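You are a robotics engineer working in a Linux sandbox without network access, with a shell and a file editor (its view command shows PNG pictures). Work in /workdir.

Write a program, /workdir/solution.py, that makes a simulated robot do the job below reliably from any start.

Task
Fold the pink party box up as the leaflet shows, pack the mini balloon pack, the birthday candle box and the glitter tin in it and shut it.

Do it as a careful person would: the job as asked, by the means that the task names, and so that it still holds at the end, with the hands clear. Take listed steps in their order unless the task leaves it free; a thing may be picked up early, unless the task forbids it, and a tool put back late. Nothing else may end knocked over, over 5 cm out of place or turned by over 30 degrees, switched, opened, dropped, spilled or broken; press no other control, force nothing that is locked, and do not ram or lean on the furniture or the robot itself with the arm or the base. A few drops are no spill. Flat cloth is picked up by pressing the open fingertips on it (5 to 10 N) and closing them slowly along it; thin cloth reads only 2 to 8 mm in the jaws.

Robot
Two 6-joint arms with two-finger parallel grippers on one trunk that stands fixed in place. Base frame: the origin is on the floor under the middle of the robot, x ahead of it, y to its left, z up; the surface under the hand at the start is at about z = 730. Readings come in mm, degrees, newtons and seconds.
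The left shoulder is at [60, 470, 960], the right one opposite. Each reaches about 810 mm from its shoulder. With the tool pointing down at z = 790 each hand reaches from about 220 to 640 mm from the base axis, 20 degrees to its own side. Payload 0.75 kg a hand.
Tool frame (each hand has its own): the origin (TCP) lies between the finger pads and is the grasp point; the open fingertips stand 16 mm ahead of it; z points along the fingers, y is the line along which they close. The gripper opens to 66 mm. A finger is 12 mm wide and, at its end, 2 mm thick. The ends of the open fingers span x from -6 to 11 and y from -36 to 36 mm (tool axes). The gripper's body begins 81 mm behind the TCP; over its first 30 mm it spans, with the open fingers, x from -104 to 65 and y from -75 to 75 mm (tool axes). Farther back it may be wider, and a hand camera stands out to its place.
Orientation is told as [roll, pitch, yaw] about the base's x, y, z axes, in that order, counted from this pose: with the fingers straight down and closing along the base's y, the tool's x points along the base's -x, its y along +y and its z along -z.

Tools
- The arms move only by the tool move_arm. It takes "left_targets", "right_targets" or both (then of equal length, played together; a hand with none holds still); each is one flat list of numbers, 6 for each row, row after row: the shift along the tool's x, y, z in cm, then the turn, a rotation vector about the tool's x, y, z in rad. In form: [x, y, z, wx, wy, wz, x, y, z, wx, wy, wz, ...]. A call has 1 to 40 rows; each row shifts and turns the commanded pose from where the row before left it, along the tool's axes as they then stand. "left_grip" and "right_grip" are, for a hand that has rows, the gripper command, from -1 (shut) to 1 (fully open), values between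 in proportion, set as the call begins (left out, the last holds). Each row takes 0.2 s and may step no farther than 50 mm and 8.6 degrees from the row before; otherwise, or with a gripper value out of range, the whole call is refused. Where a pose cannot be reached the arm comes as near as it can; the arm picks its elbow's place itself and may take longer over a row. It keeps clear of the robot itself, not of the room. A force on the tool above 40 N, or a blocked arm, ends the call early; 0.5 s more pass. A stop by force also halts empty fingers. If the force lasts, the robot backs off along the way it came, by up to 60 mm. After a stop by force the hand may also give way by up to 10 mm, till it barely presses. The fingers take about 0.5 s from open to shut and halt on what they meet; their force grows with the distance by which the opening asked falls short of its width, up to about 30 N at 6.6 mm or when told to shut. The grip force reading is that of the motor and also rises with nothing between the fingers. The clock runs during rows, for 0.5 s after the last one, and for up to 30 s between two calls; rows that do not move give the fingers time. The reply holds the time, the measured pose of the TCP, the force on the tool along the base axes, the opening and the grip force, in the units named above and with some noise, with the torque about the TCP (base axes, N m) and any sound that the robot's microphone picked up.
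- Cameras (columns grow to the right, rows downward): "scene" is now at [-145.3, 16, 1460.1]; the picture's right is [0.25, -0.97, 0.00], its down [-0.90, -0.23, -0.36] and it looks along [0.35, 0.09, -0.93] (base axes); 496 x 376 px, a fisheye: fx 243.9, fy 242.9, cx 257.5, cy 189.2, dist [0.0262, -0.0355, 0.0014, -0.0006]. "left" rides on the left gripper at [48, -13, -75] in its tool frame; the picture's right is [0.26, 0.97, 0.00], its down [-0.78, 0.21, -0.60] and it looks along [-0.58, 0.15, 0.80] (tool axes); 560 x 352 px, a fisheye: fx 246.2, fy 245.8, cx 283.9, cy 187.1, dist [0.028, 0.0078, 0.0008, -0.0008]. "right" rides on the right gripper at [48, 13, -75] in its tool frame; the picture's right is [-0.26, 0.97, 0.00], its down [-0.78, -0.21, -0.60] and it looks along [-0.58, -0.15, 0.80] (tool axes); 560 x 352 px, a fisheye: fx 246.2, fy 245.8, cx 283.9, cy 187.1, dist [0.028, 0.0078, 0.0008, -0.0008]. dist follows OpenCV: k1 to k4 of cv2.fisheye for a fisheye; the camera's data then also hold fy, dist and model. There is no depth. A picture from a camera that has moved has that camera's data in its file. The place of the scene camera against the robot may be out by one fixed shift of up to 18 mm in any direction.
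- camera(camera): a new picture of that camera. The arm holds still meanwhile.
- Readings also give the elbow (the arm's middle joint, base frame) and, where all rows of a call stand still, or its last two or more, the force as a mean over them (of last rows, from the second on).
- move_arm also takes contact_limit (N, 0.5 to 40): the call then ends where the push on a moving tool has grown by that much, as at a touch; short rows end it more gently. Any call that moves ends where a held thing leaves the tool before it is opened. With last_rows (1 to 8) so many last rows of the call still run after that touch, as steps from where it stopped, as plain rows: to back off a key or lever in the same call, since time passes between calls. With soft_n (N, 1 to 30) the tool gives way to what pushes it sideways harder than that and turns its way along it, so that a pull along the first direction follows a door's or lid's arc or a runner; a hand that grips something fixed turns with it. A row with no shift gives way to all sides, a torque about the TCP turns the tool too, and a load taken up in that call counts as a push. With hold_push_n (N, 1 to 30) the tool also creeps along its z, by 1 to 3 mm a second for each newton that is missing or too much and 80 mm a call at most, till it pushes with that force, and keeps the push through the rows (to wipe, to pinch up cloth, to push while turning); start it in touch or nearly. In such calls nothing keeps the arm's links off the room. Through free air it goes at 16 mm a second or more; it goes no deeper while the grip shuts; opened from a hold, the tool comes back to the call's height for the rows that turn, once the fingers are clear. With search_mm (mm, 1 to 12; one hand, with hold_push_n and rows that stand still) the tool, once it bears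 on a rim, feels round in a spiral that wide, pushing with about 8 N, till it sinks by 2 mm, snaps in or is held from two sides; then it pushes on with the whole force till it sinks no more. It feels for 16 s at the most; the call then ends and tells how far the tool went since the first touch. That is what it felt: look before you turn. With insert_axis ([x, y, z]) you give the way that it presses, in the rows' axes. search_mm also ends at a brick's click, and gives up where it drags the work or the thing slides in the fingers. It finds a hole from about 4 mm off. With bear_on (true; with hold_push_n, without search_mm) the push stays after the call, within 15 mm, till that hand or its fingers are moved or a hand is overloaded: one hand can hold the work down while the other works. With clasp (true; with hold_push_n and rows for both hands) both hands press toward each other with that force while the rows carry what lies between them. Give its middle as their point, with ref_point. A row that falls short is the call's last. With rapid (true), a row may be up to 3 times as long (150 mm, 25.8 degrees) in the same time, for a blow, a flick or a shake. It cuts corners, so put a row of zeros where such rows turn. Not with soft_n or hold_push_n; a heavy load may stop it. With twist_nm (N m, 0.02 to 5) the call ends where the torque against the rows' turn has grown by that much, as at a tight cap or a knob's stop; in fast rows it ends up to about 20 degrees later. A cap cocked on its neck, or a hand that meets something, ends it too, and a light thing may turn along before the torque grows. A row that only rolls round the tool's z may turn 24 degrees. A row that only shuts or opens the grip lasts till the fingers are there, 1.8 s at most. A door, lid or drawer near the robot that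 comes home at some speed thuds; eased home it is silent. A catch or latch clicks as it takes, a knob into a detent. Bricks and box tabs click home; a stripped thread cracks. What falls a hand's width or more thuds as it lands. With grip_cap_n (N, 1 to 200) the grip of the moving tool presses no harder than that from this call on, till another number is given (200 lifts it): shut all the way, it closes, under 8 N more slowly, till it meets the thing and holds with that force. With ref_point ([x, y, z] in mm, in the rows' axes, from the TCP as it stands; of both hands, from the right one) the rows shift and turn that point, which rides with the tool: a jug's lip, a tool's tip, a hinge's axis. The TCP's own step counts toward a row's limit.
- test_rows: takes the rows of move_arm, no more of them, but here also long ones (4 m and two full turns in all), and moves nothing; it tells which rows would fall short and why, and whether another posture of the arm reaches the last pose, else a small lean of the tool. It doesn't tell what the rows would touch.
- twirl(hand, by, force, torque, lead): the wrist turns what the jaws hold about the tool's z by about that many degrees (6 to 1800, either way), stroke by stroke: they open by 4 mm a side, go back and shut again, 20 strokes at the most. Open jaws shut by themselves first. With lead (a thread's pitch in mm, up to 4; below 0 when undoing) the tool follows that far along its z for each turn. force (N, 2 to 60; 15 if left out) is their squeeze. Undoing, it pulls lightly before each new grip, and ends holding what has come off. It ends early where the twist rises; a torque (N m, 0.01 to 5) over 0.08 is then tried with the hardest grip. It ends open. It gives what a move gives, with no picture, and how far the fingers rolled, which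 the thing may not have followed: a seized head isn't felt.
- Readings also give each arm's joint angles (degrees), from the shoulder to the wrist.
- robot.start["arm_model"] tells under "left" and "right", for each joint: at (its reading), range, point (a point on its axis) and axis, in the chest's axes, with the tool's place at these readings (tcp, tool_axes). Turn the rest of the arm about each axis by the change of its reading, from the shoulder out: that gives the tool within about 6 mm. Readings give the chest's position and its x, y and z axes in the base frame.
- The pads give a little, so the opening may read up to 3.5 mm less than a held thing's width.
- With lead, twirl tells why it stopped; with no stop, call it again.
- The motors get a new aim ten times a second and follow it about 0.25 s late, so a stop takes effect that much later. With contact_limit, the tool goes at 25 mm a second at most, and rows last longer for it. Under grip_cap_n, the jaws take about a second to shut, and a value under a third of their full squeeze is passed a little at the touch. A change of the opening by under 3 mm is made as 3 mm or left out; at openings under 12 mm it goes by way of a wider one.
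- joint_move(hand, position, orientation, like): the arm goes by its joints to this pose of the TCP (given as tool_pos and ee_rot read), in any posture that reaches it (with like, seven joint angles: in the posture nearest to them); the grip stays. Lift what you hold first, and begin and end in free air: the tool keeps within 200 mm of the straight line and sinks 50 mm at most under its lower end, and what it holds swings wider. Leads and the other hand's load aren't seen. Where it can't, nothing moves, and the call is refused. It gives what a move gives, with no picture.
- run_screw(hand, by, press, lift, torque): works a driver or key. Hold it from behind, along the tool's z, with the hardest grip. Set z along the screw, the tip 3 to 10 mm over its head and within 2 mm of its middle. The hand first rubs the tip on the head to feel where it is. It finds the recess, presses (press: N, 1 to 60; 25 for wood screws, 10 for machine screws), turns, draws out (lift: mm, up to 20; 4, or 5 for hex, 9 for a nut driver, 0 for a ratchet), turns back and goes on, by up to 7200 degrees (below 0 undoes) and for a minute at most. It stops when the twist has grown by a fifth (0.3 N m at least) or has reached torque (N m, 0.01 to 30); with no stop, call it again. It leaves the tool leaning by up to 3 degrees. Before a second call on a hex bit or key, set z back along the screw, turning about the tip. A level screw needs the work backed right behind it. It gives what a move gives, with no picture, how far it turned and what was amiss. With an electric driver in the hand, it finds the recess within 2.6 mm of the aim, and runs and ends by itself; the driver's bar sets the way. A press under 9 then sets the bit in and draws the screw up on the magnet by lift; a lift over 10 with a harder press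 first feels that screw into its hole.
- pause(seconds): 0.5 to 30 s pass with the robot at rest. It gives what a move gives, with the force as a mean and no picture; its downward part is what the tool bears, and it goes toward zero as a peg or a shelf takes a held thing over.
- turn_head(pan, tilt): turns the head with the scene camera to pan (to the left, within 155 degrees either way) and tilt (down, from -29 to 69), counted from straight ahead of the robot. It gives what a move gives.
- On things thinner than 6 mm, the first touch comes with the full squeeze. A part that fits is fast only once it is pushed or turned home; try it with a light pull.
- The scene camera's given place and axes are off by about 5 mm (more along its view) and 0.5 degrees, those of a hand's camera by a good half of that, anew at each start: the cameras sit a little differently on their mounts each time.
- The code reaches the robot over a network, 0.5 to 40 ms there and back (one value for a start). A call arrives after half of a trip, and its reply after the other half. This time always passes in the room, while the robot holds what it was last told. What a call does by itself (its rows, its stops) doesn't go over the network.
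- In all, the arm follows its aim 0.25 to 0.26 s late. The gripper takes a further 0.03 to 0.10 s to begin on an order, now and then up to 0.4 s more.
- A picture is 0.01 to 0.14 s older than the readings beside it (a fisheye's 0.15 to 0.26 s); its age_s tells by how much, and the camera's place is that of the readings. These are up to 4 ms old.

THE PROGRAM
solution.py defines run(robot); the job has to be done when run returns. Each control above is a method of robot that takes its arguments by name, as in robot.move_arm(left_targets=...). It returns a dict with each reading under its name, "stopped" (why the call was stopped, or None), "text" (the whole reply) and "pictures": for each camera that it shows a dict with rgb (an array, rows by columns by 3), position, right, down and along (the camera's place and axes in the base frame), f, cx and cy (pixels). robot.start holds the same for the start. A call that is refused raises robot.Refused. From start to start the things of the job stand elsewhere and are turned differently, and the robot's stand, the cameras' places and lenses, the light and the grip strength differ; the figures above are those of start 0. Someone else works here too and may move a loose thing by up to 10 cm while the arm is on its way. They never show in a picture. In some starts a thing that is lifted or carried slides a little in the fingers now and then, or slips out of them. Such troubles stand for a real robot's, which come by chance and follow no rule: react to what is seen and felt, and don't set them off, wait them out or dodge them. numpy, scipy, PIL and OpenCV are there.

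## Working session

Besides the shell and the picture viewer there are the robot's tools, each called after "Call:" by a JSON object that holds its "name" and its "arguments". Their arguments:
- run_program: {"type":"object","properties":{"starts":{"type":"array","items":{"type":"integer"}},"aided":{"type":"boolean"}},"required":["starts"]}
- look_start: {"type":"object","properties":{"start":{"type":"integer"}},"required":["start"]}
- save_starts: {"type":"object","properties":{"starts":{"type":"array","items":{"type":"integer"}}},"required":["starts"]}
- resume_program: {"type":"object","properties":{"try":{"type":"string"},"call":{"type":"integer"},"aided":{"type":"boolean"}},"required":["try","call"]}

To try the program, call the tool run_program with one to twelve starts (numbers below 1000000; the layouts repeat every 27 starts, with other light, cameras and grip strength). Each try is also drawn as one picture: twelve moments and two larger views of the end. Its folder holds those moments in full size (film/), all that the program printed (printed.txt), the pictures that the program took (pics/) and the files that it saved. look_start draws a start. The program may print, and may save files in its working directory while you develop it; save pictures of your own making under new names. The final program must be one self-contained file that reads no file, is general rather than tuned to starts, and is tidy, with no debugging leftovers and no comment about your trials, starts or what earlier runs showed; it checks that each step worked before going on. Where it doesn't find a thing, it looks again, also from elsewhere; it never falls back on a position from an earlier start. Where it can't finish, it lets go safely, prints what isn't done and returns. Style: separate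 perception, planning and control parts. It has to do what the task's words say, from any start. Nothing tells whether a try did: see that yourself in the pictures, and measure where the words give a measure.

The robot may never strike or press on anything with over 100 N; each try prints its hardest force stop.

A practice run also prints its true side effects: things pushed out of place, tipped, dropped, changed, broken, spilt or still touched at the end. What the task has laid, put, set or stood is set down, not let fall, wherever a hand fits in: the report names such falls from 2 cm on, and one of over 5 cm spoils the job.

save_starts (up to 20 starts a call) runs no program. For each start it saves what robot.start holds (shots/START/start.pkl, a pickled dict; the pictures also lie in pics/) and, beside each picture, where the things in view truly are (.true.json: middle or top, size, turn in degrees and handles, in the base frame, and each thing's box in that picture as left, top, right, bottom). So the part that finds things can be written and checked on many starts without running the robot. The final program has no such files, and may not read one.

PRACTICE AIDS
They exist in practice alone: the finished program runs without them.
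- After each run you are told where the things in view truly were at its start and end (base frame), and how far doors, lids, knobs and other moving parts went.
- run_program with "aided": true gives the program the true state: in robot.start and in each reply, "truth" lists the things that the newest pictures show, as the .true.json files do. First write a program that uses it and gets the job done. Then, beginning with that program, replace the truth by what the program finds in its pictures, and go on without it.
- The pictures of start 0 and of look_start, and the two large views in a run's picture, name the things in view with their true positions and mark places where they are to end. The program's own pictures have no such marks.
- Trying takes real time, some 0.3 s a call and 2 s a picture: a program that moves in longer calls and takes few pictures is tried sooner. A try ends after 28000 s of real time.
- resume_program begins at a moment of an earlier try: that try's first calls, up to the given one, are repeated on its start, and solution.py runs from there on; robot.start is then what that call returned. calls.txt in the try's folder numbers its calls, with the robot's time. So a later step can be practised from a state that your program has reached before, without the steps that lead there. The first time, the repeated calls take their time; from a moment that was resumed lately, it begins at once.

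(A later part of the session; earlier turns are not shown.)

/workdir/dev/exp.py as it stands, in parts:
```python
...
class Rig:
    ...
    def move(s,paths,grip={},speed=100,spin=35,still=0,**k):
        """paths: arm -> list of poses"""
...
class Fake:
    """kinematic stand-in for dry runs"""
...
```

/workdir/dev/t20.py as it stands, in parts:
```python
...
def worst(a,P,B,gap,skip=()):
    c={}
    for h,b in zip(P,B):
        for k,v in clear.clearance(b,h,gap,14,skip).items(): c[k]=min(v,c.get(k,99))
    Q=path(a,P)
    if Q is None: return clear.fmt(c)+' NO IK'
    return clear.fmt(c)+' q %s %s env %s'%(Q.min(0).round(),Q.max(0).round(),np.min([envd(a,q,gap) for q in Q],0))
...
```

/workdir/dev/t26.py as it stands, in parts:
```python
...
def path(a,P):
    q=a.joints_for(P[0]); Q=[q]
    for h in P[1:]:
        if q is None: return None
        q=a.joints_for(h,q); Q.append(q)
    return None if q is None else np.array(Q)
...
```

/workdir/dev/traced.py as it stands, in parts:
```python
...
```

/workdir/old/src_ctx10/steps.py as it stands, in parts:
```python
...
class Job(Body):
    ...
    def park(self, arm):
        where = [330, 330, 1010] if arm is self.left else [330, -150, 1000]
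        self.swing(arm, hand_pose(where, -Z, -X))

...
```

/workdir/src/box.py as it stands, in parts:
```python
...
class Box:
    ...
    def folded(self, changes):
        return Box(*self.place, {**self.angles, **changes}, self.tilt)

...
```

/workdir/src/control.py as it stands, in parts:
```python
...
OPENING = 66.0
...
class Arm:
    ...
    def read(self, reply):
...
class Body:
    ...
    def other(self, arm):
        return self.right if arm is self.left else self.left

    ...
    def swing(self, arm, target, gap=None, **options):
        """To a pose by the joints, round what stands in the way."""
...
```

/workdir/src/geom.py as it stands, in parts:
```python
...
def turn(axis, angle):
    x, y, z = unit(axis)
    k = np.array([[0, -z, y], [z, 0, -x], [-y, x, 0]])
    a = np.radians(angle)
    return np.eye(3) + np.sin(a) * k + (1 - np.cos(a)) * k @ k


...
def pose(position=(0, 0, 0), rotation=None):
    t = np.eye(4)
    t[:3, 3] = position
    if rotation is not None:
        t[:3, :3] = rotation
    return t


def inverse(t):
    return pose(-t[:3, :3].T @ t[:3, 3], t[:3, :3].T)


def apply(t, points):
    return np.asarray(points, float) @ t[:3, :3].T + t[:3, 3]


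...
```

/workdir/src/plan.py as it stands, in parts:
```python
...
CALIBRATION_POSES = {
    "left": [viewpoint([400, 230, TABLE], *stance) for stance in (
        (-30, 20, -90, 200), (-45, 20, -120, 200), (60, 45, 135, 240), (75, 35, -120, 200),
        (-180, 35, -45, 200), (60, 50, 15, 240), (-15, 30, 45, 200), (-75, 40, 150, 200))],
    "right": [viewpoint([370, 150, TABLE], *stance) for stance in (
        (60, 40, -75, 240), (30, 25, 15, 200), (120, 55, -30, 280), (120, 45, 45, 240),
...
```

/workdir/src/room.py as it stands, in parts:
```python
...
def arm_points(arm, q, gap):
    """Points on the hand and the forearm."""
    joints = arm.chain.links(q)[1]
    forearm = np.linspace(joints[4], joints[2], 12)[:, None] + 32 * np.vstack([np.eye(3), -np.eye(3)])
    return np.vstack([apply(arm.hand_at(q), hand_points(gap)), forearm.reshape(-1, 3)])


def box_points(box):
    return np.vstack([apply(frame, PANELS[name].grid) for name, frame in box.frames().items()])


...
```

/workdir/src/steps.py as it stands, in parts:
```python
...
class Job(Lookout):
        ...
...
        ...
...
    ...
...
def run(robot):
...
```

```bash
            self.swing(arm, target, gap=gap, grip_cap_n=200)
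            self.look(arm, lifted=lifted)
            if gap_between(plan(self.box), target)[0] < 14:
                return
        raise Trouble("the box does not stay in its place")

    def pinch(self, arm):
        self.grip(arm, 0, still=3, grip_cap_n=200)
        self.check_hold(arm)

    @staticmethod
    def check_hold(arm):
        if arm.gap < 0.5:
            raise Trouble(f"the {arm.side} hand does not hold the card")

    def check_fold(self, name, least):
        if self.box.angles[name] < least:
            raise Trouble(f"the {name} stands at only {self.box.angles[name]:.0f} degrees")

    # The front wall and the back wall

    def drag_blank(self):
        """Slides the blank under both fingertips to where the left hand can work on its front wall."""
        arm, goal = self.left, np.array([np.clip(self.first_place[0] - 35, 364, 415), 220, 0])
        for _ in range(4):
            if (np.abs(self.box.place - goal) < [12, 14, 12]).all():
                return
            self.approach(arm, lambda box: raised(drag_stance(box), 70), OPENING)
            self.press(arm, drag_stance(self.box), 20)
            moved = Box(*goal, self.box.angles)
            target = moved.frame @ inverse(self.box.frame) @ arm.goal
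            way = (target - arm.goal)[:3, 3]
            arm.push = arm.push + 20 * TABLE_FRICTION * way / (np.linalg.norm(way) + 5)
            self.move(arm, [target], speed=60, spin=20)
            self.box = Box(*(arm.hand @ inverse(target) @ moved.frame)[:2, 3], goal[2], moved.angles)
            arm.push = -20 * Z
            self.move(arm, [arm.hand])
            self.let_up(arm, [raised(arm.goal, 12), raised(arm.goal, 70)])
            self.look(arm)

    def lever_front_wall(self):
        """The jaws squeeze between the wall's edge and the card inside its crease, and the hand rolls."""
        arm, name = self.left, "front wall"
        panel, start = PANELS[name], np.radians(self.box.angles[name])
        self.approach(arm, lambda box: raised(lever_stance(box)[0], 45 + panel.length * np.sin(start)), OPENING)
        stance, inset, span = lever_stance(self.box)
        axes, fresh = self.box.frame[:3, :3], start < 0.15
        inner, top = -np.sign(stance[:3, 1] @ axes @ panel.out), 57 if fresh else 52
        self.move(arm, [raised(stance, 30 + panel.length * np.sin(start))])
        self.press(arm, stance, 20)
        arm.aim, arm.trim[:], arm.push_point = arm.joints.copy(), 0, np.array([1.2, inner * 32, 0])
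        self.move(arm, [pose(axes @ panel.out * ((65.3 - span) / 2 + 1)) @ arm.goal], gap=0, grip_cap_n=13, still=6)
        hand, tip = arm.hand, np.array([1.2, inner * arm.gap / 2, 0])
        arm.aim, arm.trim[:], arm.push_point = arm.joints.copy(), 0, tip

        def at(roll):
            shift = inner * inset * (np.cos(start) - np.cos(start + np.radians(1.1 * roll))) / 2
            return hinge(apply(hand, tip), axes @ panel.axis, roll) @ hand @ pose([0, shift, 0])
        if fresh:
            self.move(arm, [at(1.1)], still=1)
        self.move(arm, [at(r) for r in np.linspace(0, top, 11)[1:]], spin=40, still=2 if fresh else 18, grip_cap_n=10)
        self.move(arm, [at(top - r) for r in (6, 12, 18)], spin=40)
        self.let_up(arm, [raised(arm.goal, h) for h in (6, 14, 60)], gap=OPENING, grip_cap_n=200)
        self.move(arm, [raised(stance, 90)])
        self.look(arm, expected={name: 0.6 * (np.degrees(start) + 1.1 * top) - 8})

    def raise_front_wall(self):
        """Pinches the wall and folds it far over, so that it springs back to about upright. Keeps hold of it."""
        arm = self.left
        overhang = max(0, PANELS["front wall"].length * np.cos(np.radians(self.box.angles["front wall"])) - 24)
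        self.approach(arm, lambda box: raised(pose(-overhang * box.frame[:3, 0]) @ wall_grip(box, 85), 70), OPENING)
        grip = wall_grip(self.box, 85)
        wide = pose(-overhang * self.box.frame[:3, 0]) @ grip
        self.move(arm, [raised(wide, 40), raised(wide, -1), raised(grip, -1)])
        self.move(arm, [grip], gap=0, grip_cap_n=200, still=3)
        self.check_hold(arm)
        self.move(arm, [wall_grip(self.box, a) for a in np.linspace(85, 141, 8)[1:]], spin=25)
        self.wait(SETTING_TIME)
        self.move(arm, [wall_grip(self.box, a) for a in np.linspace(141, 85, 8)[1:]], spin=25)
        self.box = self.box.folded({"front wall": 85})

    def hand_over(self):
        """The left hand lifts the front of the blank and the right one takes it by its right flap."""
        left, right, start, angles = self.left, self.right, self.box.place, self.box.angles

        def lifted(f):
            place = start + (np.array([340, 150, 0]) - start) * np.clip(1.4 * f - 0.4, 0, 1)
            return Box(*place, angles, pitched(255, -30 * min(1, 1.5 * f)))
        self.move(left, [wall_grip(lifted(f), 85) for f in np.linspace(0, 1, 9)[1:]], speed=70, spin=20)
        self.box = lifted(1)
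        self.check_hold(left)
        self.approach(right, lambda box: backed(flap_grip(box, RIGHT, 132), 110), 56, lifted=True)
        self.move(right, [flap_grip(self.box, RIGHT, 132)])
        self.pinch(right)
        self.let_go(left, 40, 110)
        self.box = self.box.folded({"front wall": 82})

    def hold_out(self, place, tilt):
        """The right hand carries the blank to that pose; it rolls a little, since the blank droops."""
        hold = flap_grip(Box(*place, tilt=tilt), RIGHT, 132)
        self.box = Box(*place, self.box.angles, tilt)
        self.move(self.right, [hinge(hold[:3, 3], self.box.frame[:3, 0], 4.5) @ hold], spin=25)
        self.check_hold(self.right)

    def crease_flap(self, side):
        """Bends a side flap up at the first crease of the wall's top, which then gives way before the second."""
        arm, grip = self.arm_at(side), flap_grip(self.box, side, 141)
        self.move(arm, [grip])
        self.pinch(arm)
        bent = [hinge(apply(grip, 3 * Z), side * self.box.frame[:3, 0], a) @ grip for a in np.linspace(0, 104, 12)]
        self.move(arm, bent[1:], spin=35, speed=150)
        self.move(arm, bent[-2:4:-1], spin=35)
        self.let_go(arm, 40)
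        self.box = self.box.folded({SIDE_NAME[side] + " wall top": 46})

    def crease_left_flap(self):
        self.hold_out((350, 25, 0), pitched(-5, 5, 165))
        self.approach(self.left, lambda box: backed(flap_grip(box, LEFT, 141), 90), 60, lifted=True)
        self.crease_flap(LEFT)

    def take_back_wall(self):
        """The right hand holds the blank out and the left one takes it by its back wall."""
        left, place, tilt = self.left, (330, 60, 22), pitched(-5, 22, 190)
        self.swing(left, raised(backed(back_grip(Box(*place, tilt=tilt)), 130), 30), gap=56)
        self.hold_out(place, tilt)
        self.approach(left, lambda box: backed(back_grip(box), 90), 56, lifted=True)
        self.move(left, [back_grip(self.box)])
        self.pinch(left)

    def crease_right_flap(self):
        self.grip(self.right, 20)
        self.crease_flap(RIGHT)
        self.park(self.right)
        self.check_hold(self.left)

    def raise_back_wall(self):
        """Sets the blank down by its back wall and folds that far over."""
        arm, landing, folding = self.left, np.array([335.0, 170, 18]), np.array([362.0, 205, 6])

        def at(angle, place, height=1.0):
            return raised(back_grip(Box(*place, {"back wall": angle})), height)
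        self.move(arm, [at(36, landing - [18, 0, 0], 62)], speed=90)
        self.move(arm, [at(38, landing - [5, 0, 0], 30), at(44, landing, 3)], speed=50)
        self.box = Box(*landing, self.box.angles)
        self.move(arm, [at(a, landing + (folding - landing) * min(1, (a - 44) / 60))
                        for a in np.linspace(44, 138, 16)[1:]], spin=25)
        self.wait(SETTING_TIME)
        self.move(arm, [at(a, folding) for a in np.linspace(138, 86, 8)[1:]], spin=25)
        self.move(arm, [at(84, WORKPLACE)], speed=70)
        self.let_go(arm, 40)
        self.box = Box(*WORKPLACE, self.box.folded({name: 0 for name in FLAT_CREASES}).angles)
        self.look(arm, expected={"back wall": 78, "left wall top": 46, "right wall top": 46})

    def raise_long_walls(self):
        if self.box.angles["back wall"] < 60:
            self.drag_blank()
            for _ in range(5):
                if self.box.angles["front wall"] < 50:
                    self.lever_front_wall()
            self.check_fold("front wall", 45)
            self.raise_front_wall()
            self.hand_over()
            if self.box.angles["left wall top"] < 20:
                self.crease_left_flap()
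            self.take_back_wall()
            self.crease_right_flap()
            self.raise_back_wall()
        self.check_fold("front wall", 65)
        self.check_fold("back wall", 65)

    # The ears

    def hold(self, side):
        """That side's hand holds the blank down on the table."""
        arm = self.arm_at(side)
        self.approach(arm, lambda box: backed(hold_down(box, side), 90), 60)
        self.press(arm, hold_down(self.box, side), 20)

    def fold_ear(self, side, end):
        arm, name = self.arm_at(side), f"{SIDE_NAME[side]} {end} ear"
        first = min(self.box.angles[name], 60)

        def start(box):
            return ear_push(box, side, end, first, away=EAR_GAP[end] / 2 - 3)
        self.approach(arm, lambda box: pose(side * 42 * box.frame[:3, 1] + 26 * Z) @ start(box), EAR_GAP[end])
        self.move(arm, [start(self.box)])
        self.move(arm, [ear_push(self.box, side, end, a) for a in np.linspace(first, 143, 16)[1:]], speed=60)
        self.wait(SETTING_TIME)
        path = [ear_push(self.box, side, end, a, away=1) for a in np.linspace(143, 72, 6)[1:]]
        self.move(arm, path + [raised(path[-1], 60)], speed=80)
        self.look(arm, expected={name: 84})
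        self.check_fold(name, 60)

    def fold_ears(self):
        for side, ends in ((RIGHT, ("back", "front")), (LEFT, ("front", "back"))):
            ends = [end for end in ends if self.box.angles[f"{SIDE_NAME[side]} {end} ear"] < 60]
            if ends:
                self.hold(-side)
                for end in ends:
                    self.fold_ear(side, end)
                if side == RIGHT:
                    self.release(self.left)

    # The side walls

    def tow(self, arm, place):
        """Slides the box by the wall that the hand holds."""
        moved = Box(*place, self.box.angles)
        self.move(arm, [moved.frame @ inverse(self.box.frame) @ arm.goal], speed=70)
        self.box = moved

    def shift_box(self, place):
        """The left hand takes the box by its finished left wall and slides it. Keeps hold of it."""
        arm = self.left
        self.approach(arm, lambda box: raised(wall_pinch(box, LEFT), 60), 36)
        self.move(arm, [raised(wall_pinch(self.box, LEFT), 40), wall_pinch(self.box, LEFT)])
        self.pinch(arm)
        self.tow(arm, place)

    def raise_side(self, side, slide=0.0):
        """Takes the side flap by its inner wall and draws the outer wall up, while the other hand slides the box."""
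        arm, names = self.arm_at(side), side_creases(side)
        first, last = ((0, 88), (84, 28)) if side == LEFT else ((0, 60), (76, 20))

        def start(box):
            grip, edge = side_grip(box, side, *first), apply(box.frames()[names[2]], [-14, side * 197, CARD / 2])
            return pose(edge - apply(grip, -20 * Z)) @ grip
        self.approach(arm, lambda box: backed(start(box), 60), 40)
        box = self.box
        self.move(arm, [start(box), side_grip(box, side, *first)], speed=70)
        self.pinch(arm)
        shift = slide * box.frame[:3, 1]
        way = [pose(t * shift) @ side_grip(box, side, *(np.array(first) + t * np.subtract(last, first)))
               for t in np.linspace(0, 1, 10)[1:]]
        self.move(arm, way, speed=60, partner=pose(shift) @ self.other(arm).goal if slide else None)
        box = self.box = Box(*(box.place + shift), box.angles)
        self.wait(SETTING_TIME / 2)
        self.move(arm, [side_grip(box, side, 62, 32), side_grip(box, side, 48, 36)], speed=60)
        self.let_go(arm, 30, 45)
        self.box = box.folded({names[1]: 38})
        self.look(arm, expected={names[0]: 42})
        self.check_fold(names[0], 20)

    def hold_ridge(self, side, lean=18):
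        """That side's hand holds the box down by its finished wall."""
        arm = self.arm_at(side)
        self.approach(arm, lambda box: backed(ridge_hold(box, side, lean), 50), 50)
        self.press(arm, ridge_hold(self.box, side, lean), 16)

    def draw_ears(self, side):
        """Two fingers bear on the ears' top edges and draw them together, which holds both long walls upright."""
        arm = self.arm_at(side)

        def draw(box, part=0.0):
            return ear_draw(box, side, *(a + part * (96 - a) for a in (box.angles["front wall"], box.angles["back wall"])))
        self.approach(arm, lambda box: raised(backed(draw(box)[0], 50), 30), draw(self.box)[1])
        stance, gap = draw(self.box)
        self.move(arm, [raised(stance, 14)], gap=gap)
        self.press(arm, stance, 6)
        for part in (0.33, 0.67, 1):
            stance, gap = draw(self.box, part)
            arm.push = -(6 + 6 * part) * Z
            self.move(arm, [stance])
            self.grip(arm, gap, still=1)
        self.box = self.box.folded({"front wall": 88, "back wall": 88})

    def roll_side(self, side):
        """Pushes the flap over the ears, then squeezes it till its tab locks. Keeps hold of the wall."""
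        arm, names = self.arm_at(side), side_creases(side)
        self.look(arm)
        box = self.box
        rest = [box.angles[name] for name in names]
        start = roll_push(box, side, rest, 42, 58, away=20)
        self.move(arm, [raised(start, 40), start], gap=58)
        states = np.vstack([np.linspace(rest, (87, 55, 0), 5)[1:], np.linspace((87, 55, 0), (89, 94, 20), 6)[1:]])
        self.move(arm, [roll_push(box, side, angles, 42, 58) for angles in states], speed=60)
        for fold in (128, 141, 152):
            gap = 10 + 44 * np.sin(np.radians(fold))
            self.move(arm, [roll_push(box, side, (90, 96, fold - 96), 44, gap, -4)], gap=gap)
        self.heard = ""
        self.move(arm, [wall_squeeze(box, side, 18, 26, -5)], gap=0, still=3, grip_cap_n=20)
        self.move(arm, [wall_squeeze(box, side, 18, gap, lean) for gap, lean in ((21, 2), (14, 8))], spin=12, still=2)
        self.lock_tab(side)
        ears = {f"{SIDE_NAME[side]} {end} ear": 90 for end in ("front", "back")}
        self.box = box.folded({**dict(zip(names, (90, 81, 99))), **ears})
        self.locked.add(side)

    def lock_tab(self, side):
        """Rolling the shut jaws inward draws the inner wall down along the outer one, till the tab clicks."""
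        arm, box = self.arm_at(side), self.box
        for height in (18, 14, 10):
            self.move(arm, [wall_squeeze(box, side, height, 9.5, -9)], spin=12, still=1, grip_cap_n=20)
            if "click" in self.heard:
                break
            self.move(arm, [wall_squeeze(box, side, height - 7, 9.5, -6)], speed=10, still=1, grip_cap_n=12)
            if "click" in self.heard:
                break
            self.move(arm, [wall_squeeze(box, side, height - 4, 9.5, 5)], spin=15, grip_cap_n=5)
        else:
            raise Trouble(f"the {SIDE_NAME[side]} tab does not lock")
        self.move(arm, [wall_squeeze(box, side, arm.hand[2, 3] - TABLE, 9.5, 0)], spin=15, grip_cap_n=200)

    def close_sides(self):
        left, right = self.left, self.right
        if LEFT not in self.locked:
            if not right.push.any():
                self.hold(RIGHT)
            self.raise_side(LEFT)
            self.release(right)
            self.draw_ears(RIGHT)
            self.roll_side(LEFT)
            self.let_up(right, [raised(right.hand, 12), raised(backed(right.hand, 60), 40)], gap=30)
            self.tow(left, (318, 185, 0))
        else:
            self.shift_box((318, 185, 0))
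        self.raise_side(RIGHT, -80)
        self.let_go(left, 36, 70)
        self.hold_ridge(LEFT)
        self.roll_side(RIGHT)
        self.let_go(right, 28, 70)
        self.release(left)
        self.park(right)

    # The goods

    def pick_up(self, name, spot):
        """Takes one of the goods. Returns the hand's poses where it was taken and for setting it down on the spot."""
        arm, (_, width, height) = self.right, GOODS[name]
        frame = self.find(name)
        for _ in range(5):
            hover = raised(plan_grasp(arm, name, frame, spot)[0], 70)
            self.swing(arm, hover, gap=OPENING)
            seen = self.locate(name, [self.view(arm)], apply(frame, height * Z), 120)
            frame = self.find(name) if seen is None else seen
            pick, place = plan_grasp(arm, name, frame, spot)
            if seen is not None and (np.array(gap_between(raised(pick, 70), hover)) < [12, 25]).all():
                break
        else:
            raise Trouble(f"the {name} does not stay in its place")
        self.glide(arm, raised(pick, 20), gap=min(OPENING, width + 22))
        self.move(arm, [pick], speed=40)
        self.grip(arm, 0, still=5, grip_cap_n=14)
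        self.move(arm, [raised(pick, 80)])
        return pick, place

    def check_carried(self, name):
        if abs(self.right.gap - GOODS[name][1]) > 8:
            raise Trouble(f"the {name} is not in the hand")

    def pack(self, name):
        arm, level = self.right, CARD + sum(GOODS[other][2] for other in self.packed)
        spot = pose([5, 0, level])
        pick, place = self.pick_up(name, self.box.frame @ spot)
        place = inverse(self.box.frame) @ place
        self.check_carried(name)
        self.approach(arm, lambda box: raised(box.frame @ place, 90 - level), None)
        self.check_carried(name)
        place = self.box.frame @ place
        self.glide(arm, raised(place, 60 - level))
        self.move(arm, [raised(place, 0.5)], speed=50)
        self.grip(arm, GOODS[name][1] + 9, still=2, grip_cap_n=200)
        self.move(arm, [raised(place, 85 - level), raised(place, 120 - level)], gap=None)
        if spot_goods([self.view(arm)], name, apply(self.box.frame @ spot, GOODS[name][2] * Z), 30) is None:
            raise Trouble(f"the {name} is not in the box")
        self.packed.append(name)

    def move_box(self, place):
        if (np.abs(self.box.place - place) > [12, 12, 6]).any():
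            self.shift_box(place)
            self.let_go(self.left, 30, 60)

    def pack_goods(self):
        self.move_box(PACKING_PLACE)
        self.park(self.left)
        for name in GOODS:
            if name not in self.packed:
                self.pack(name)
        self.park(self.right)

    # The lid

    def bend_flap(self, name, side, top, slope):
        """Pinches a flap of the lid by its corner and turns it about its crease."""
        arm, first = self.arm_at(side), self.box.angles[name]
        self.approach(arm, lambda box: backed(corner_grip(box, name, side, first, slope), 55), 30)
        box, rest = self.box, 0.59 * top - 8
        self.move(arm, [corner_grip(box, name, side, first, slope)], speed=70)
        self.pinch(arm)
        self.move(arm, [corner_grip(box, name, side, a, slope) for a in np.linspace(first, top, 9)[1:]], spin=30, still=5)
        self.move(arm, [corner_grip(box, name, side, a, slope) for a in np.linspace(top, rest, 5)[1:]], spin=40)
        self.let_go(arm, 20, 45)
        self.look(arm, expected={name: rest})
        self.check_fold(name, 18)

    def crimp_flap(self, name, side, top, slope):
        """Folds a bent flap nearly flat on the lid, so that it springs back to a little over square."""
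        arm, box = self.arm_at(side), self.box
        start = box.angles[name] - 8
        self.swing(arm, backed(crimp_grip(box, name, side, start, 38, slope), 40), gap=38)
        self.move(arm, [crimp_grip(box, name, side, a, 38, slope) for a in np.linspace(start, 128, 8)], speed=50)
        for angle in (145, top):
            gap = 1.5 + 34 * np.sin(np.radians(angle))
            self.move(arm, [crimp_grip(box, name, side, angle, gap, slope)], gap=gap, still=2, grip_cap_n=15)
        self.wait(SETTING_TIME)
        self.move(arm, [crimp_grip(box, name, side, 135, 40, slope)], gap=40, grip_cap_n=200)
        path = [crimp_grip(box, name, side, a, 40, slope) for a in (115, 95)]
        self.move(arm, path + [backed(path[-1], 50)])
        self.look(arm, expected={name: 0.63 * (top - 7.6)})
        self.check_fold(name, 80)

    def fold_wing(self, side, bend_slope, crimp_slope):
        name = SIDE_NAME[side] + " lid wing"
        if self.box.angles[name] < 18:
            self.bend_flap(name, side, 75, bend_slope)
        if self.box.angles[name] < 80:
            self.crimp_flap(name, side, 160, crimp_slope)

    def fold_lid_flaps(self):
        self.move_box(CLOSING_PLACE)
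        if self.box.angles["right lid wing"] < 80:
            self.hold_ridge(LEFT, 35)
            if self.box.angles["tuck flap"] < 18:
                self.bend_flap("tuck flap", RIGHT, 88, 16)
            self.fold_wing(RIGHT, 32, 70)
            self.release(self.left)
        self.hold_ridge(RIGHT, 35)
        self.fold_wing(LEFT, 26, 66)

    def shut_lid(self):
        """One finger pushes the lid down while the other holds the tuck flap in, till that is behind the front wall."""
        arm = self.left
        if not self.right.push.any():
            self.move_box(CLOSING_PLACE)
            self.hold_ridge(RIGHT, 35)
        span = np.linalg.norm(np.subtract(*lid_span(self.box, 0, TUCKED)))

        def start(box):
            return lid_hand(box, box.angles["lid"], box.angles["tuck flap"] - 10, span, -1)
        self.approach(arm, lambda box: raised(start(box), 50), span)
        box = self.box
        self.move(arm, [start(box)], speed=60)
        states = [*np.linspace((box.angles["lid"], box.angles["tuck flap"] - 10), (6, 80), 5)[1:], (10, 95), (16, 109)]
        states += [(lid, TUCKED) for lid in (24, 34, 44, 50, 57, 63, 70)]
        self.move(arm, [lid_hand(box, *state, span, -1) for state in states], speed=50)
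        self.move(arm, [lid_hand(box, 74, TUCKED, 50, 1)], gap=50)
        self.move(arm, [lid_hand(box, 77, TUCKED, OPENING, 1)], gap=OPENING)
        self.move(arm, [lid_hand(box, a, TUCKED, OPENING, 1) for a in (83, 90)], speed=30)
        arm.push = -8 * Z
        self.grip(arm, OPENING)
        self.wait(SETTING_TIME)
        self.let_up(arm, [raised(arm.goal, 15), raised(arm.goal, 80)], speed=40)
        self.release(self.right)
        self.box = box.folded({"tuck flap": 89})
        self.look(self.left, self.right, expected={"lid": 90})
        self.check_fold("lid", 82)

    # The whole

    def get_ready(self):
        self.calibrate()
        self.first_place = self.box.place

    def clear_hands(self):
        """Opens both hands and takes them out of the way."""
        for arm in (self.right, self.left):
            try:
                if arm.hand[2, 3] < TABLE + 260:
                    arm.aim, arm.trim[:] = arm.joints.copy(), 0
                    self.let_go(arm, min(OPENING, arm.gap + 25), 70)
                self.park(arm)
            except (Trouble, self.robot.Refused) as trouble:
                print(f"The {arm.side} hand is hindered: {trouble}")

    def stages(self):
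        return [("finding the blank", self.get_ready), ("raising the front and back walls", self.raise_long_walls),
                ("folding in the ears", self.fold_ears), ("rolling the side walls", self.close_sides),
                ("packing the goods", self.pack_goods), ("folding the lid's flaps", self.fold_lid_flaps),
                ("shutting the lid", self.shut_lid)]

    def attempt(self, what, stage, tries=3):
        for again in range(tries):
            try:
                if again:
                    self.find_box()
                stage()
                return True
            except (Trouble, self.robot.Refused) as trouble:
                print(f"Trouble in {what}: {trouble}")
                self.clear_hands()
        return False

    def run(self):
        stages = self.stages()
        while stages and self.attempt(*stages[0]):
            stages.pop(0)
        if stages:
            print("Not done: " + ", ".join(what for what, _ in stages) + ".")
        else:
            self.clear_hands()
            print("The box is folded, packed and shut.")


def run(robot):
    Job(robot).run()
E
python3 - <<'E'
s=open('/workdir/src/plan.py').read()
a=s.index('def lever_stance('); b=s.index('def wall_grip')
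s=s[:a]+'''def lever_stance(box):
    """One fingertip inside the front wall's crease, the other beyond its edge: the pose, the first one's inset, the span."""
    panel, angle = PANELS["front wall"], np.radians(box.angles["front wall"])
    reach, height = panel.length * np.cos(angle), panel.length * np.sin(angle)
    inset = max(min(9, 0.55 * (65.3 - reach)), min(16, 60 - reach))
    pivot = panel.crease - panel.out * inset + panel.axis * 30 + CARD / 2 * Z
    hand = box.frame @ pose(pivot, turn(panel.axis, -2.65)) @ hand_pose(panel.out * 65.3 / 2, -Z, Y)
    return hand, inset, inset + reach - 0.09 * height


'''+s[b:]
open('/workdir/src/plan.py','w').write(s)
s=open('/workdir/src/steps.py').read()
s=s.replace('''self.box = Box(*WORKPLACE, self.box.folded({name: 0 for name in FLAT_CREASES}).angles)''','''self.box = Box(*WORKPLACE, {"front wall": 80})''')
open('/workdir/src/steps.py','w').write(s)
E
cat > dev/trace.py <<'E'
"""Job with a trace of every call (uses the truth only for printing)"""
import sys; sys.path[:0]=['/workdir/dev','/workdir/src']
from base import Logged, readlog
from steps import *
import pickle,copy,inspect,time
np.set_printoptions(suppress=True,linewidth=200,precision=1)
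def sh(n): return ''.join(w[0] for w in n.split())+('g' if 'wing' in n else '') if ' ' in n else n
def f(v,p=0): return '['+' '.join('%.*f'%(p,x) for x in v)+']'
SKIP={'take','play','move','grip','wait','view','let_up','where','say','look','views','attempt','run','<lambda>','<listcomp>'}
class Traced(Job):
    ARM=('errors','command','command_known','aim','lead','trim','push','push_point')
    def __init__(s,robot,resume=None):
        s.tf=open('trace.txt','w'); s.T={}; s.G={}; s.ang={n:0. for n in CREASES}; s.shown=dict(s.ang); s.now=robot.start.get('t',0); s.true=None; s.states={}; s.mover=None; s.base=0
        super().__init__(Logged(robot)); s.truth(robot.start)
        if resume:
            S=pickle.load(open('/workdir/runs/%s/states.pkl'%resume[0],'rb')); k=resume[1]; d=S[k]; s.base=k
            for a,x in zip((s.left,s.right),d['arms']): a.__dict__.update(x)
            s.head.errors=d['head']; s.box=Box(*d['box'][0],*d['box'][1:]); s.__dict__.update(d['job']); s.ang={**d['ang'],**{n:x['now'] for n,x in s.T.items() if n in PANELS}}
    @property
    def call(s): return s.base+s.robot.n-1
    def keep(s,label):
        s.states[s.call]=copy.deepcopy(dict(arms=[{k:getattr(a,k) for k in s.ARM} for a in(s.left,s.right)],head=s.head.errors,box=(s.box.place,s.box.angles,s.box.tilt),ang=s.ang,job={k:getattr(s,k) for k in('first_place','locked','packed')}))
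        pickle.dump(s.states,open('states.pkl','wb')); s.say('== %s'%label)
    def say(s,t): s.tf.write('%d %.0fs %s\n'%(s.call,s.now,t)); s.tf.flush()
    def where(s):
        out=[]; fr=inspect.currentframe()
        while fr:
            n=fr.f_code.co_name
            if n not in SKIP and '/src/' in fr.f_code.co_filename: out.append(n+(':%d'%fr.f_lineno if fr.f_code.co_filename.endswith('steps.py') and not any(':' in x for x in out) else ''))
            fr=fr.f_back
        k=[i for i,x in enumerate(out) if ':' in x]
        return '<'.join(out[max(0,k[0]-1):k[0]+2] if k else out[:1])
    def truth(s,o):
        if 'truth' not in o: return
        t=o['truth']; t=t['things'] if isinstance(t,dict) else t
        s.G.update({x['name']:x for x in t}); s.T={x['name'].replace('pink party ','').replace('box ',''):x for x in t}
        s.ang.update({n:x['now'] for n,x in s.T.items() if n in PANELS})
        if 'box' not in s.T: return
        b=s.T['box']; p=np.array(b['centre'][:2]+[b['yaw']+90],float); N=[n for n in s.T if n in PANELS]
        def mk(x): return Box(*x[:3],s.ang,pose(x[3]*Z,from_rotvec([*x[4:],0])))
        def res(x):
            F=mk(x).frames(); r=[apply(F['floor'],CARD/2*Z)-b['centre']]
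            for n in N:
                d=apply(F[n],PANELS[n].crease)-s.T[n]['pivot']; ax=F[n][:3,:3]@PANELS[n].axis; r+=[d-ax*(d@ax),30*np.cross(ax,s.T[n]['axis'])]
            return np.concatenate(r+[.01*x[3:]])
        s.true=mk(least_squares(res,np.r_[p,b['centre'][2]-731,0,0],max_nfev=8).x)
    def take(s,o):
        super().take(o); s.truth(o); s.now=o.get('t',s.now); a=s.mover; t=s.where()
        if a:
            B=(s.true or s.box).frame; t+=' %s %s e%s g%.1f F%s'%(a.side[0],f((inverse(B)@a.hand)[:3,3]),f(B[:3,:3].T@(a.hand-a.goal)[:3,3]),a.gap,f(B[:3,:3].T@a.force))
        ch=[n for n in CREASES if abs(s.ang[n]-s.shown[n])>2.5]; t+=' '+' '.join('%s=%.0f'%(sh(n),s.ang[n]) for n in ch); s.shown.update({n:s.ang[n] for n in ch})
        if s.true:
            p=np.r_[s.true.frame[:2,3],heading(s.true.frame),s.true.frame[2,3]-TABLE]
            if np.abs(p-getattr(s,'shownp',0)).max()>2.5: t+=' box'+f(p); s.shownp=p
        if o.get('stopped'): t+=' STOP '+o['stopped'][:80]
        if o.get('heard'): t+=' HEARD '+str(o['heard'])
        if 'out of reach' in o.get('text',''): t+=' OUT '+[v for k,v in o.items() if 'out of reach' in k][0][:110]
        if a or ch or not t.startswith(('calib','approach')): s.say(t)
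        return o
    def play(s,a,*x,**k):
        s.mover=a
        try: return super().play(a,*x,**k)
        finally: s.mover=None
    def view(s,arm=None):
        v=super().view(arm); s.truth(s.robot.last); s.robot.note('view',cam=arm.side if arm else 'scene',state=v.state,errors=v.carrier.errors.copy()); return v
    def look(s,*arms,expected=(),lifted=False):
        s.robot.note('look',box=(s.box.place,s.box.angles,s.box.tilt),expected=dict(expected),lifted=lifted); pre=s.box
        try: super().look(*arms,expected=expected,lifted=lifted)
        finally:
            s.robot.note('seen',box=(s.box.place,s.box.angles,s.box.tilt),true=s.true and (s.true.place,s.true.angles,s.true.tilt))
            def d(a,b): e=inverse(b.frame)@a.frame; return f(e[:3,3],1)+f(to_rotvec(e[:3,:3]),1)
            s.say('LOOK '+s.where()+' moved'+d(s.box,pre)+(' err'+d(s.box,s.true) if s.true else '')+' '+' '.join('%s=%.0f'%(sh(n),s.box.angles[n])+('(%.0f)'%s.ang[n] if s.true else '') for n in CREASES if n in expected or (s.true and abs(s.box.angles[n]-s.ang[n])>4)))
    def locate(s,name,*a,**k):
        F=super().locate(name,*a,**k); t=[x for n,x in s.G.items() if n.endswith(name)]
        s.say('LOCATE %s %s'%(name,None if F is None else f([*F[:3,3],heading(F)],1)+(' true%s'%f(t[0]['centre'][:2]+[t[0]['foot_top_z'][0],t[0]['yaw']+90]) if t else ''))); return F
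    def calibrate(s):
        super().calibrate(); s.say('CAL %s %s %s box%s true%s'%(f(s.left.errors,1),f(s.right.errors,1),f(s.head.errors,1),f(s.box.place,1),s.true and f(s.true.place,1)))
    def clear_hands(s):
        e=sys.exc_info()[1]; s.say('CLEAR %s'%e); super().clear_hands()
for name in 'get_ready raise_long_walls drag_blank lever_front_wall raise_front_wall hand_over crease_left_flap take_back_wall crease_right_flap raise_back_wall fold_ears hold fold_ear close_sides raise_side draw_ears roll_side pack_goods pack fold_lid_flaps fold_wing shut_lid'.split():
    def wrapit(name):
        def g(s,*a,**k): s.keep(name+str(list(a) or '')); return getattr(Job,name)(s,*a,**k)
        return g
    setattr(Traced,name,wrapit(name))
SKIP.add('g')
E
sed -i 's/        o=dict(o)$/        o=dict(o); s.last=o/' dev/base.py
cat > solution.py <<'E'
import sys; sys.path.insert(0,'/workdir/dev')
from trace import *
def run(robot):
    Traced(robot).run()
E
git mv dev/trace.py dev/traced.py 2>/dev/null || mv dev/trace.py dev/traced.py; sed -i 's/from trace import/from traced import/' solution.py; grep -n "clear_hands" src/steps.py
```

```text
492:    def clear_hands(self):
518:                self.clear_hands()
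528:            self.clear_hands()
```

```bash
cd /workdir && cat > dev/dry.py <<'E'
import sys; sys.path[:0]=['/workdir/dev','/workdir/src']
from exp import Fake
from steps import *
import steps,inspect,time
np.set_printoptions(suppress=True,linewidth=200,precision=1)
class Dry(Job):
    def __init__(s,n):
        r=Fake(n); r.Refused=ZeroDivisionError; super().__init__(r); s.G={x['name']:x for x in r.start['truth']}; b=s.G['pink party box']; s.box=Box(*b['centre'][:2],b['yaw']+90); s.worst={}; s.rows=0; s.pics=0; s.calls=0
    def view(s,arm=None): s.pics+=1
    def look(s,*arms,expected=(),lifted=False): s.box=s.box.folded(dict(expected)); s.pics+=1+len(arms)
    def find_box(s): s.pics+=1
    def calibrate(s):
        s.park(s.right,gap=OPENING)
        for arm in(s.left,s.right):
            for h in CALIBRATION_POSES[arm.side]: s.swing(arm,h,gap=OPENING); s.pics+=1
            s.park(arm)
    def locate(s,name,*a,**k):
        x=[x for n,x in s.G.items() if n.endswith(name)][0]; return pose([*x['centre'][:2],x['foot_top_z'][0]],turn(Z,x['yaw']+90))
    def check_hold(s,a): pass
    def check_carried(s,a): pass
    def check_packed(s,*a): pass
    def check_fold(s,*a): pass
    def take(s,o): s.calls+=1; return super().take(dict(o,heard='click'))
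    def press(s,a,c,f,point=(0,0,0)): s.move(a,[c]); a.push=-f*Z
    def glide(s,a,t,away=9*Z,**k): s.move(a,[t],**k)
    def clear_hands(s):
        if sys.exc_info()[1]: raise
    def play(s,a,path,gap=None,*x,**k):
        fr=inspect.currentframe()
        while not fr.f_code.co_filename.endswith(('steps.py','dry.py')) or fr.f_code.co_name in('play','approach','pinch','press','glide','tow'): fr=fr.f_back
        w=fr.f_code.co_name; g=a.gap if gap is None else gap; o=s.other(a); T=cKDTree(arm_points(o,o.aim,o.gap)); s.rows+=len(path)
        for q in list(path)[::2]:
            P=arm_points(a,q,g); x_,y,h=P[:,0],P[:,1],P[:,2]-TABLE
            out=lambda *d:np.linalg.norm(np.maximum(d,0),axis=0).min()
            for n,v in dict(plat=out(x_-177,h-107),stand=out(490+.3*h-x_,350-y,h-230),goods=99 if 'pi' in w or 'pack' in w else out(y-8,h-26),shelf=out(560-x_,y+330),arms=T.query(P)[0].min()-10).items():
                s.worst[w,n]=min(v,s.worst.get((w,n),999))
        super().play(a,path,gap,*x,**k)
steps.spot_goods=lambda *a:1
if __name__=='__main__':
  for n in map(int,sys.argv[1:]):
    g=Dry(n); t0=time.time(); p=g.box.place
    try: g.run()
    except Trouble as e:
        import traceback; print('   ',[x.name for x in traceback.extract_tb(e.__traceback__)][2:],e)
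    print(n,p,' '.join('%s/%s %.0f'%(*k,v) for k,v in g.worst.items() if v<12),'rows',g.rows,'calls',g.calls,'pics',g.pics,'%.0fs'%(time.time()-t0))
E
python3 dev/dry.py 9 0 14 5
```

```text
The box is folded, packed and shut.
9 [358. 220.  -2.] lever_front_wall/plat 9 hold/goods 7 fold_ear/goods 0 raise_side/goods 0 close_sides/goods 0 roll_side/goods 9 roll_side/arms 2 lock_tab/goods 9 rows 1885 calls 248 pics 118 6s
The box is folded, packed and shut.
0 [308. 209.  -8.] hold/goods 7 fold_ear/goods 0 raise_side/goods 0 close_sides/goods 0 roll_side/goods 9 roll_side/arms 2 lock_tab/goods 9 rows 1938 calls 253 pics 122 6s
The box is folded, packed and shut.
14 [437. 256.  15.] calibrate/shelf 0 hold/goods 7 fold_ear/goods 0 raise_side/goods 0 close_sides/goods 0 roll_side/goods 9 roll_side/arms 2 lock_tab/goods 9 rows 1949 calls 258 pics 126 6s
The box is folded, packed and shut.
5 [470. 286.   3.] hold/goods 7 fold_ear/goods 0 raise_side/goods 0 close_sides/goods 0 roll_side/goods 9 roll_side/arms 2 lock_tab/goods 9 rows 2023 calls 260 pics 126 7s
```

```bash
cd /workdir && python3 - <<'E'
s=open('dev/dry.py').read()
s=s.replace("goods=99 if 'pi' in w or 'pack' in w else out(y-8,h-26)","goods=99 if 'pi' in w or 'pack' in w or s.packed else s.goods(P),blank=99 if s.packed or w in('raise_back_wall',) else s.goods(B)+6")
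s=s.replace("s.rows+=len(path)","s.rows+=len(path); B=box_points(s.box)")
s=s.replace("    def check_hold(s,a)","""    def goods(s,P):
        F=[(s.locate(n),GOODS[n]) for n in GOODS]; d=F[0][0][:3,3]-F[1][0][:3,3]; F.append((pose([*F[2][0][:2,3],TABLE],turn(Z,np.degrees(np.arctan2(d[1],d[0])))),(260,130,9)))
        return min(np.linalg.norm(np.maximum(np.abs(apply(inverse(T),P)-[0,0,z[2]/2])-np.array(z)/2,0),axis=1).min() for T,z in F)
    def check_hold(s,a)""")
s=s.replace("if v<12","if v<12 and k[1]!='arms'").replace("    try: g.run()","    try:\n        import io,contextlib\n        with contextlib.redirect_stdout(io.StringIO()): g.run()").replace(",'rows',g.rows,'calls',g.calls,'pics',g.pics,'%.0fs'%(time.time()-t0)","")
open('dev/dry.py','w').write(s)
E
(python3 dev/dry.py $(seq 0 13) > /tmp/d1.txt 2>&1 &  python3 dev/dry.py $(seq 14 26) > /tmp/d2.txt 2>&1; wait); cat /tmp/d1.txt /tmp/d2.txt
```

```text
0 [308. 209.  -8.] raise_side/blank 6
1 [309. 226.  -8.] 
2 [350. 254.  -4.] lever_front_wall/plat 11 raise_side/blank 6
3 [349. 233.   9.] 
4 [366. 293. -17.] lever_front_wall/plat 7
5 [470. 286.   3.] 
6 [409. 228.  16.] pick_up/plat 11
7 [351. 246. -16.] raise_side/blank 6
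8 [341. 203. -25.] lever_front_wall/plat 9 pick_up/plat 12
9 [358. 220.  -2.] lever_front_wall/plat 9
10 [378. 238.  10.] 
11 [335. 290.  -2.] lever_front_wall/plat 11 raise_side/goods 6 raise_side/blank 6 close_sides/goods 11 close_sides/blank 12 roll_side/blank 12 lock_tab/blank 12 hold_ridge/blank 12
12 [328. 201. -11.] raise_side/blank 7
13 [399. 285.   7.] lever_front_wall/plat 4 raise_side/blank 8
14 [437. 256.  15.] calibrate/shelf 0 raise_side/blank 6
15 [342. 213.  15.] raise_side/blank 9
16 [321. 210.   0.] raise_side/blank 6
17 [240. 206.   2.] raise_side/blank 6
18 [416. 221.  22.] raise_side/blank 8
19 [303. 259.   9.] hold/blank 8 fold_ear/blank 8 fold_ears/blank 8 raise_side/goods 6 raise_side/blank 6 close_sides/goods 2 close_sides/blank 8 draw_ears/blank 8 roll_side/blank 8 lock_tab/blank 8 hold_ridge/blank 8 move_box/blank 11 pack_goods/blank 11 pick_up/blank 11 pack/blank 11
20 [380. 270.   1.] lever_front_wall/plat 3 raise_side/blank 6
21 [297. 240.  12.] 
22 [265. 278. -36.] raise_side/blank 6
23 [388. 224.  -7.] raise_side/blank 7
24 [316. 146. -22.] lever_front_wall/plat 10
25 [442. 234.  31.] 
26 [366. 224.   8.] lever_front_wall/plat 12
```

Call:
{"name": "run_program", "arguments": {"starts": [27], "aided": true}}

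```text
start 27: the program ran to its end; ended at 586 s after 372 calls; force stops 3, the hardest at 41 N; side effects: none; picture: runs/073_start27/film.png
truly, at the start (base frame, mm): pink party box middle [308.0, 209.0, 731.0], turned -98.0 degrees; mini balloon pack middle [395.0, -74.0, 747.0], turned -16.0 degrees; pink party box inside top [312.0, 209.0, 733.0], turned -98.0 degrees; birthday candle box middle [337.0, -234.0, 747.0], turned -23.0 degrees; glitter tin middle [366.0, -154.0, 747.0], turned -20.0 degrees; goods board middle [366.0, -154.0, 734.0], turned -20.0 degrees; pink party box right outer wall middle [293.0, 99.0, 731.0], turned to -0.0 degrees (shut 90.0, open 0.0); pink party box right back ear middle [371.0, 97.0, 731.0], turned to 0.0 degrees (shut 90.0, open 0.0); pink party box back wall middle [387.0, 198.0, 731.0], turned to -0.0 degrees (shut 90.0, open 0.0); pink party box right wall top middle [289.0, 69.0, 731.0], turned to -0.0 degrees (shut 90.0, open 0.0); pink party box right front ear middle [217.0, 118.0, 731.0], turned to -0.0 degrees (shut 90.0, open 0.0); pink party box front wall middle [230.0, 220.0, 731.0], turned to 0.0 degrees (shut 90.0, open 0.0); pink party box right inner wall middle [285.0, 39.0, 731.0], turned to -0.0 degrees (shut 90.0, open 0.0); pink party box right lid wing middle [451.0, 97.0, 731.0], turned to 0.0 degrees (shut 90.0, open 0.0); pink party box lid middle [463.0, 188.0, 731.0], turned to -0.0 degrees (shut 90.0, open 0.0); pink party box left outer wall middle [323.0, 319.0, 731.0], turned to -0.0 degrees (shut 90.0, open 0.0)
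truly, at the end (base frame, mm): pink party box middle [314.0, 112.0, 731.0], turned -91.0 degrees; mini balloon pack middle [395.0, -74.0, 747.0], turned -16.0 degrees; pink party box inside top [318.0, 112.0, 733.0], turned -91.0 degrees; birthday candle box middle [337.0, -234.0, 747.0], turned -23.0 degrees; glitter tin middle [366.0, -154.0, 747.0], turned -20.0 degrees; pink party box right inner wall middle [312.0, -1.0, 806.0], turned to 1.2 degrees (shut 90.0, open 0.0); pink party box right lid wing middle [367.0, 19.0, 837.0], turned to 0.2 degrees (shut 90.0, open 0.0); pink party box right wall top middle [312.0, -7.0, 777.0], turned to 51.5 degrees (shut 90.0, open 0.0); pink party box right front ear middle [283.0, 30.0, 758.0], turned to 84.7 degrees (shut 90.0, open 0.0); pink party box right outer wall middle [312.0, 10.0, 752.0], turned to 49.2 degrees (shut 90.0, open 0.0); pink party box right back ear middle [343.0, 29.0, 758.0], turned to 84.6 degrees (shut 90.0, open 0.0); pink party box lid middle [369.0, 111.0, 836.0], turned to -0.5 degrees (shut 90.0, open 0.0); pink party box front wall middle [262.0, 113.0, 759.0], turned to 88.4 degrees (shut 90.0, open 0.0); pink party box tuck flap middle [372.0, 111.0, 910.0], turned to 0.1 degrees (shut 90.0, open 0.0); pink party box back wall middle [366.0, 111.0, 759.0], turned to 88.3 degrees (shut 90.0, open 0.0); pink party box left wall top middle [316.0, 192.0, 787.0], turned to 76.6 degrees (shut 90.0, open 0.0)
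truly, parts that move: pink party box right outer wall turns from 90 (shut) to 0 (open) degrees: -0 at the start, -6.1 to 90.8 on the way, 49.2 at the end; pink party box right back ear turns from 90 (shut) to 0 (open) degrees: 0 at the start, -1.4 to 139.9 on the way, 84.6 at the end; pink party box back wall turns from 90 (shut) to 0 (open) degrees: -0 at the start, -0.2 to 136.2 on the way, 88.3 at the end; pink party box right wall top turns from 90 (shut) to 0 (open) degrees: -0 at the start, -2.8 to 93.9 on the way, 51.5 at the end; pink party box right front ear turns from 90 (shut) to 0 (open) degrees: -0 at the start, -5.2 to 137.3 on the way, 84.7 at the end; pink party box front wall turns from 90 (shut) to 0 (open) degrees: 0 at the start, 0 to 138.5 on the way, 88.4 at the end; pink party box right inner wall turns from 90 (shut) to 0 (open) degrees: -0 at the start, -3.4 to 5.4 on the way, 1.2 at the end; pink party box right lid wing turns from 90 (shut) to 0 (open) degrees: 0 at the start, 0 to 0.3 on the way, 0.2 at the end
Trouble in raising the front and back walls: stopped in row 2 (left hand): the force on the tool passed its limit at 40 N (the readings are from after the stop); the commanded pose is now the measured one
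Trouble in rolling the side walls: stopped in row 3 (right hand): the force on the tool passed its limit at 41 N (the readings are from after the stop); the commanded pose is now the measured one
The right hand is hindered: stopped in row 6 (right hand): the force on the tool passed its limit at 40 N (the readings are from after the stop) (hand on the other arm); the commanded pose is now the measured one
Trouble in rolling the side walls: the left hand does not hold the card
The right hand is hindered: the right arm does not reach [311.  23. 878.]
Trouble in rolling the side walls: the left hand does not hold the card
The right hand is hindered: the right arm does not reach [314.  22. 878.]
Not done: rolling the side walls, packing the goods, folding the lid's flaps, shutting the lid.
```

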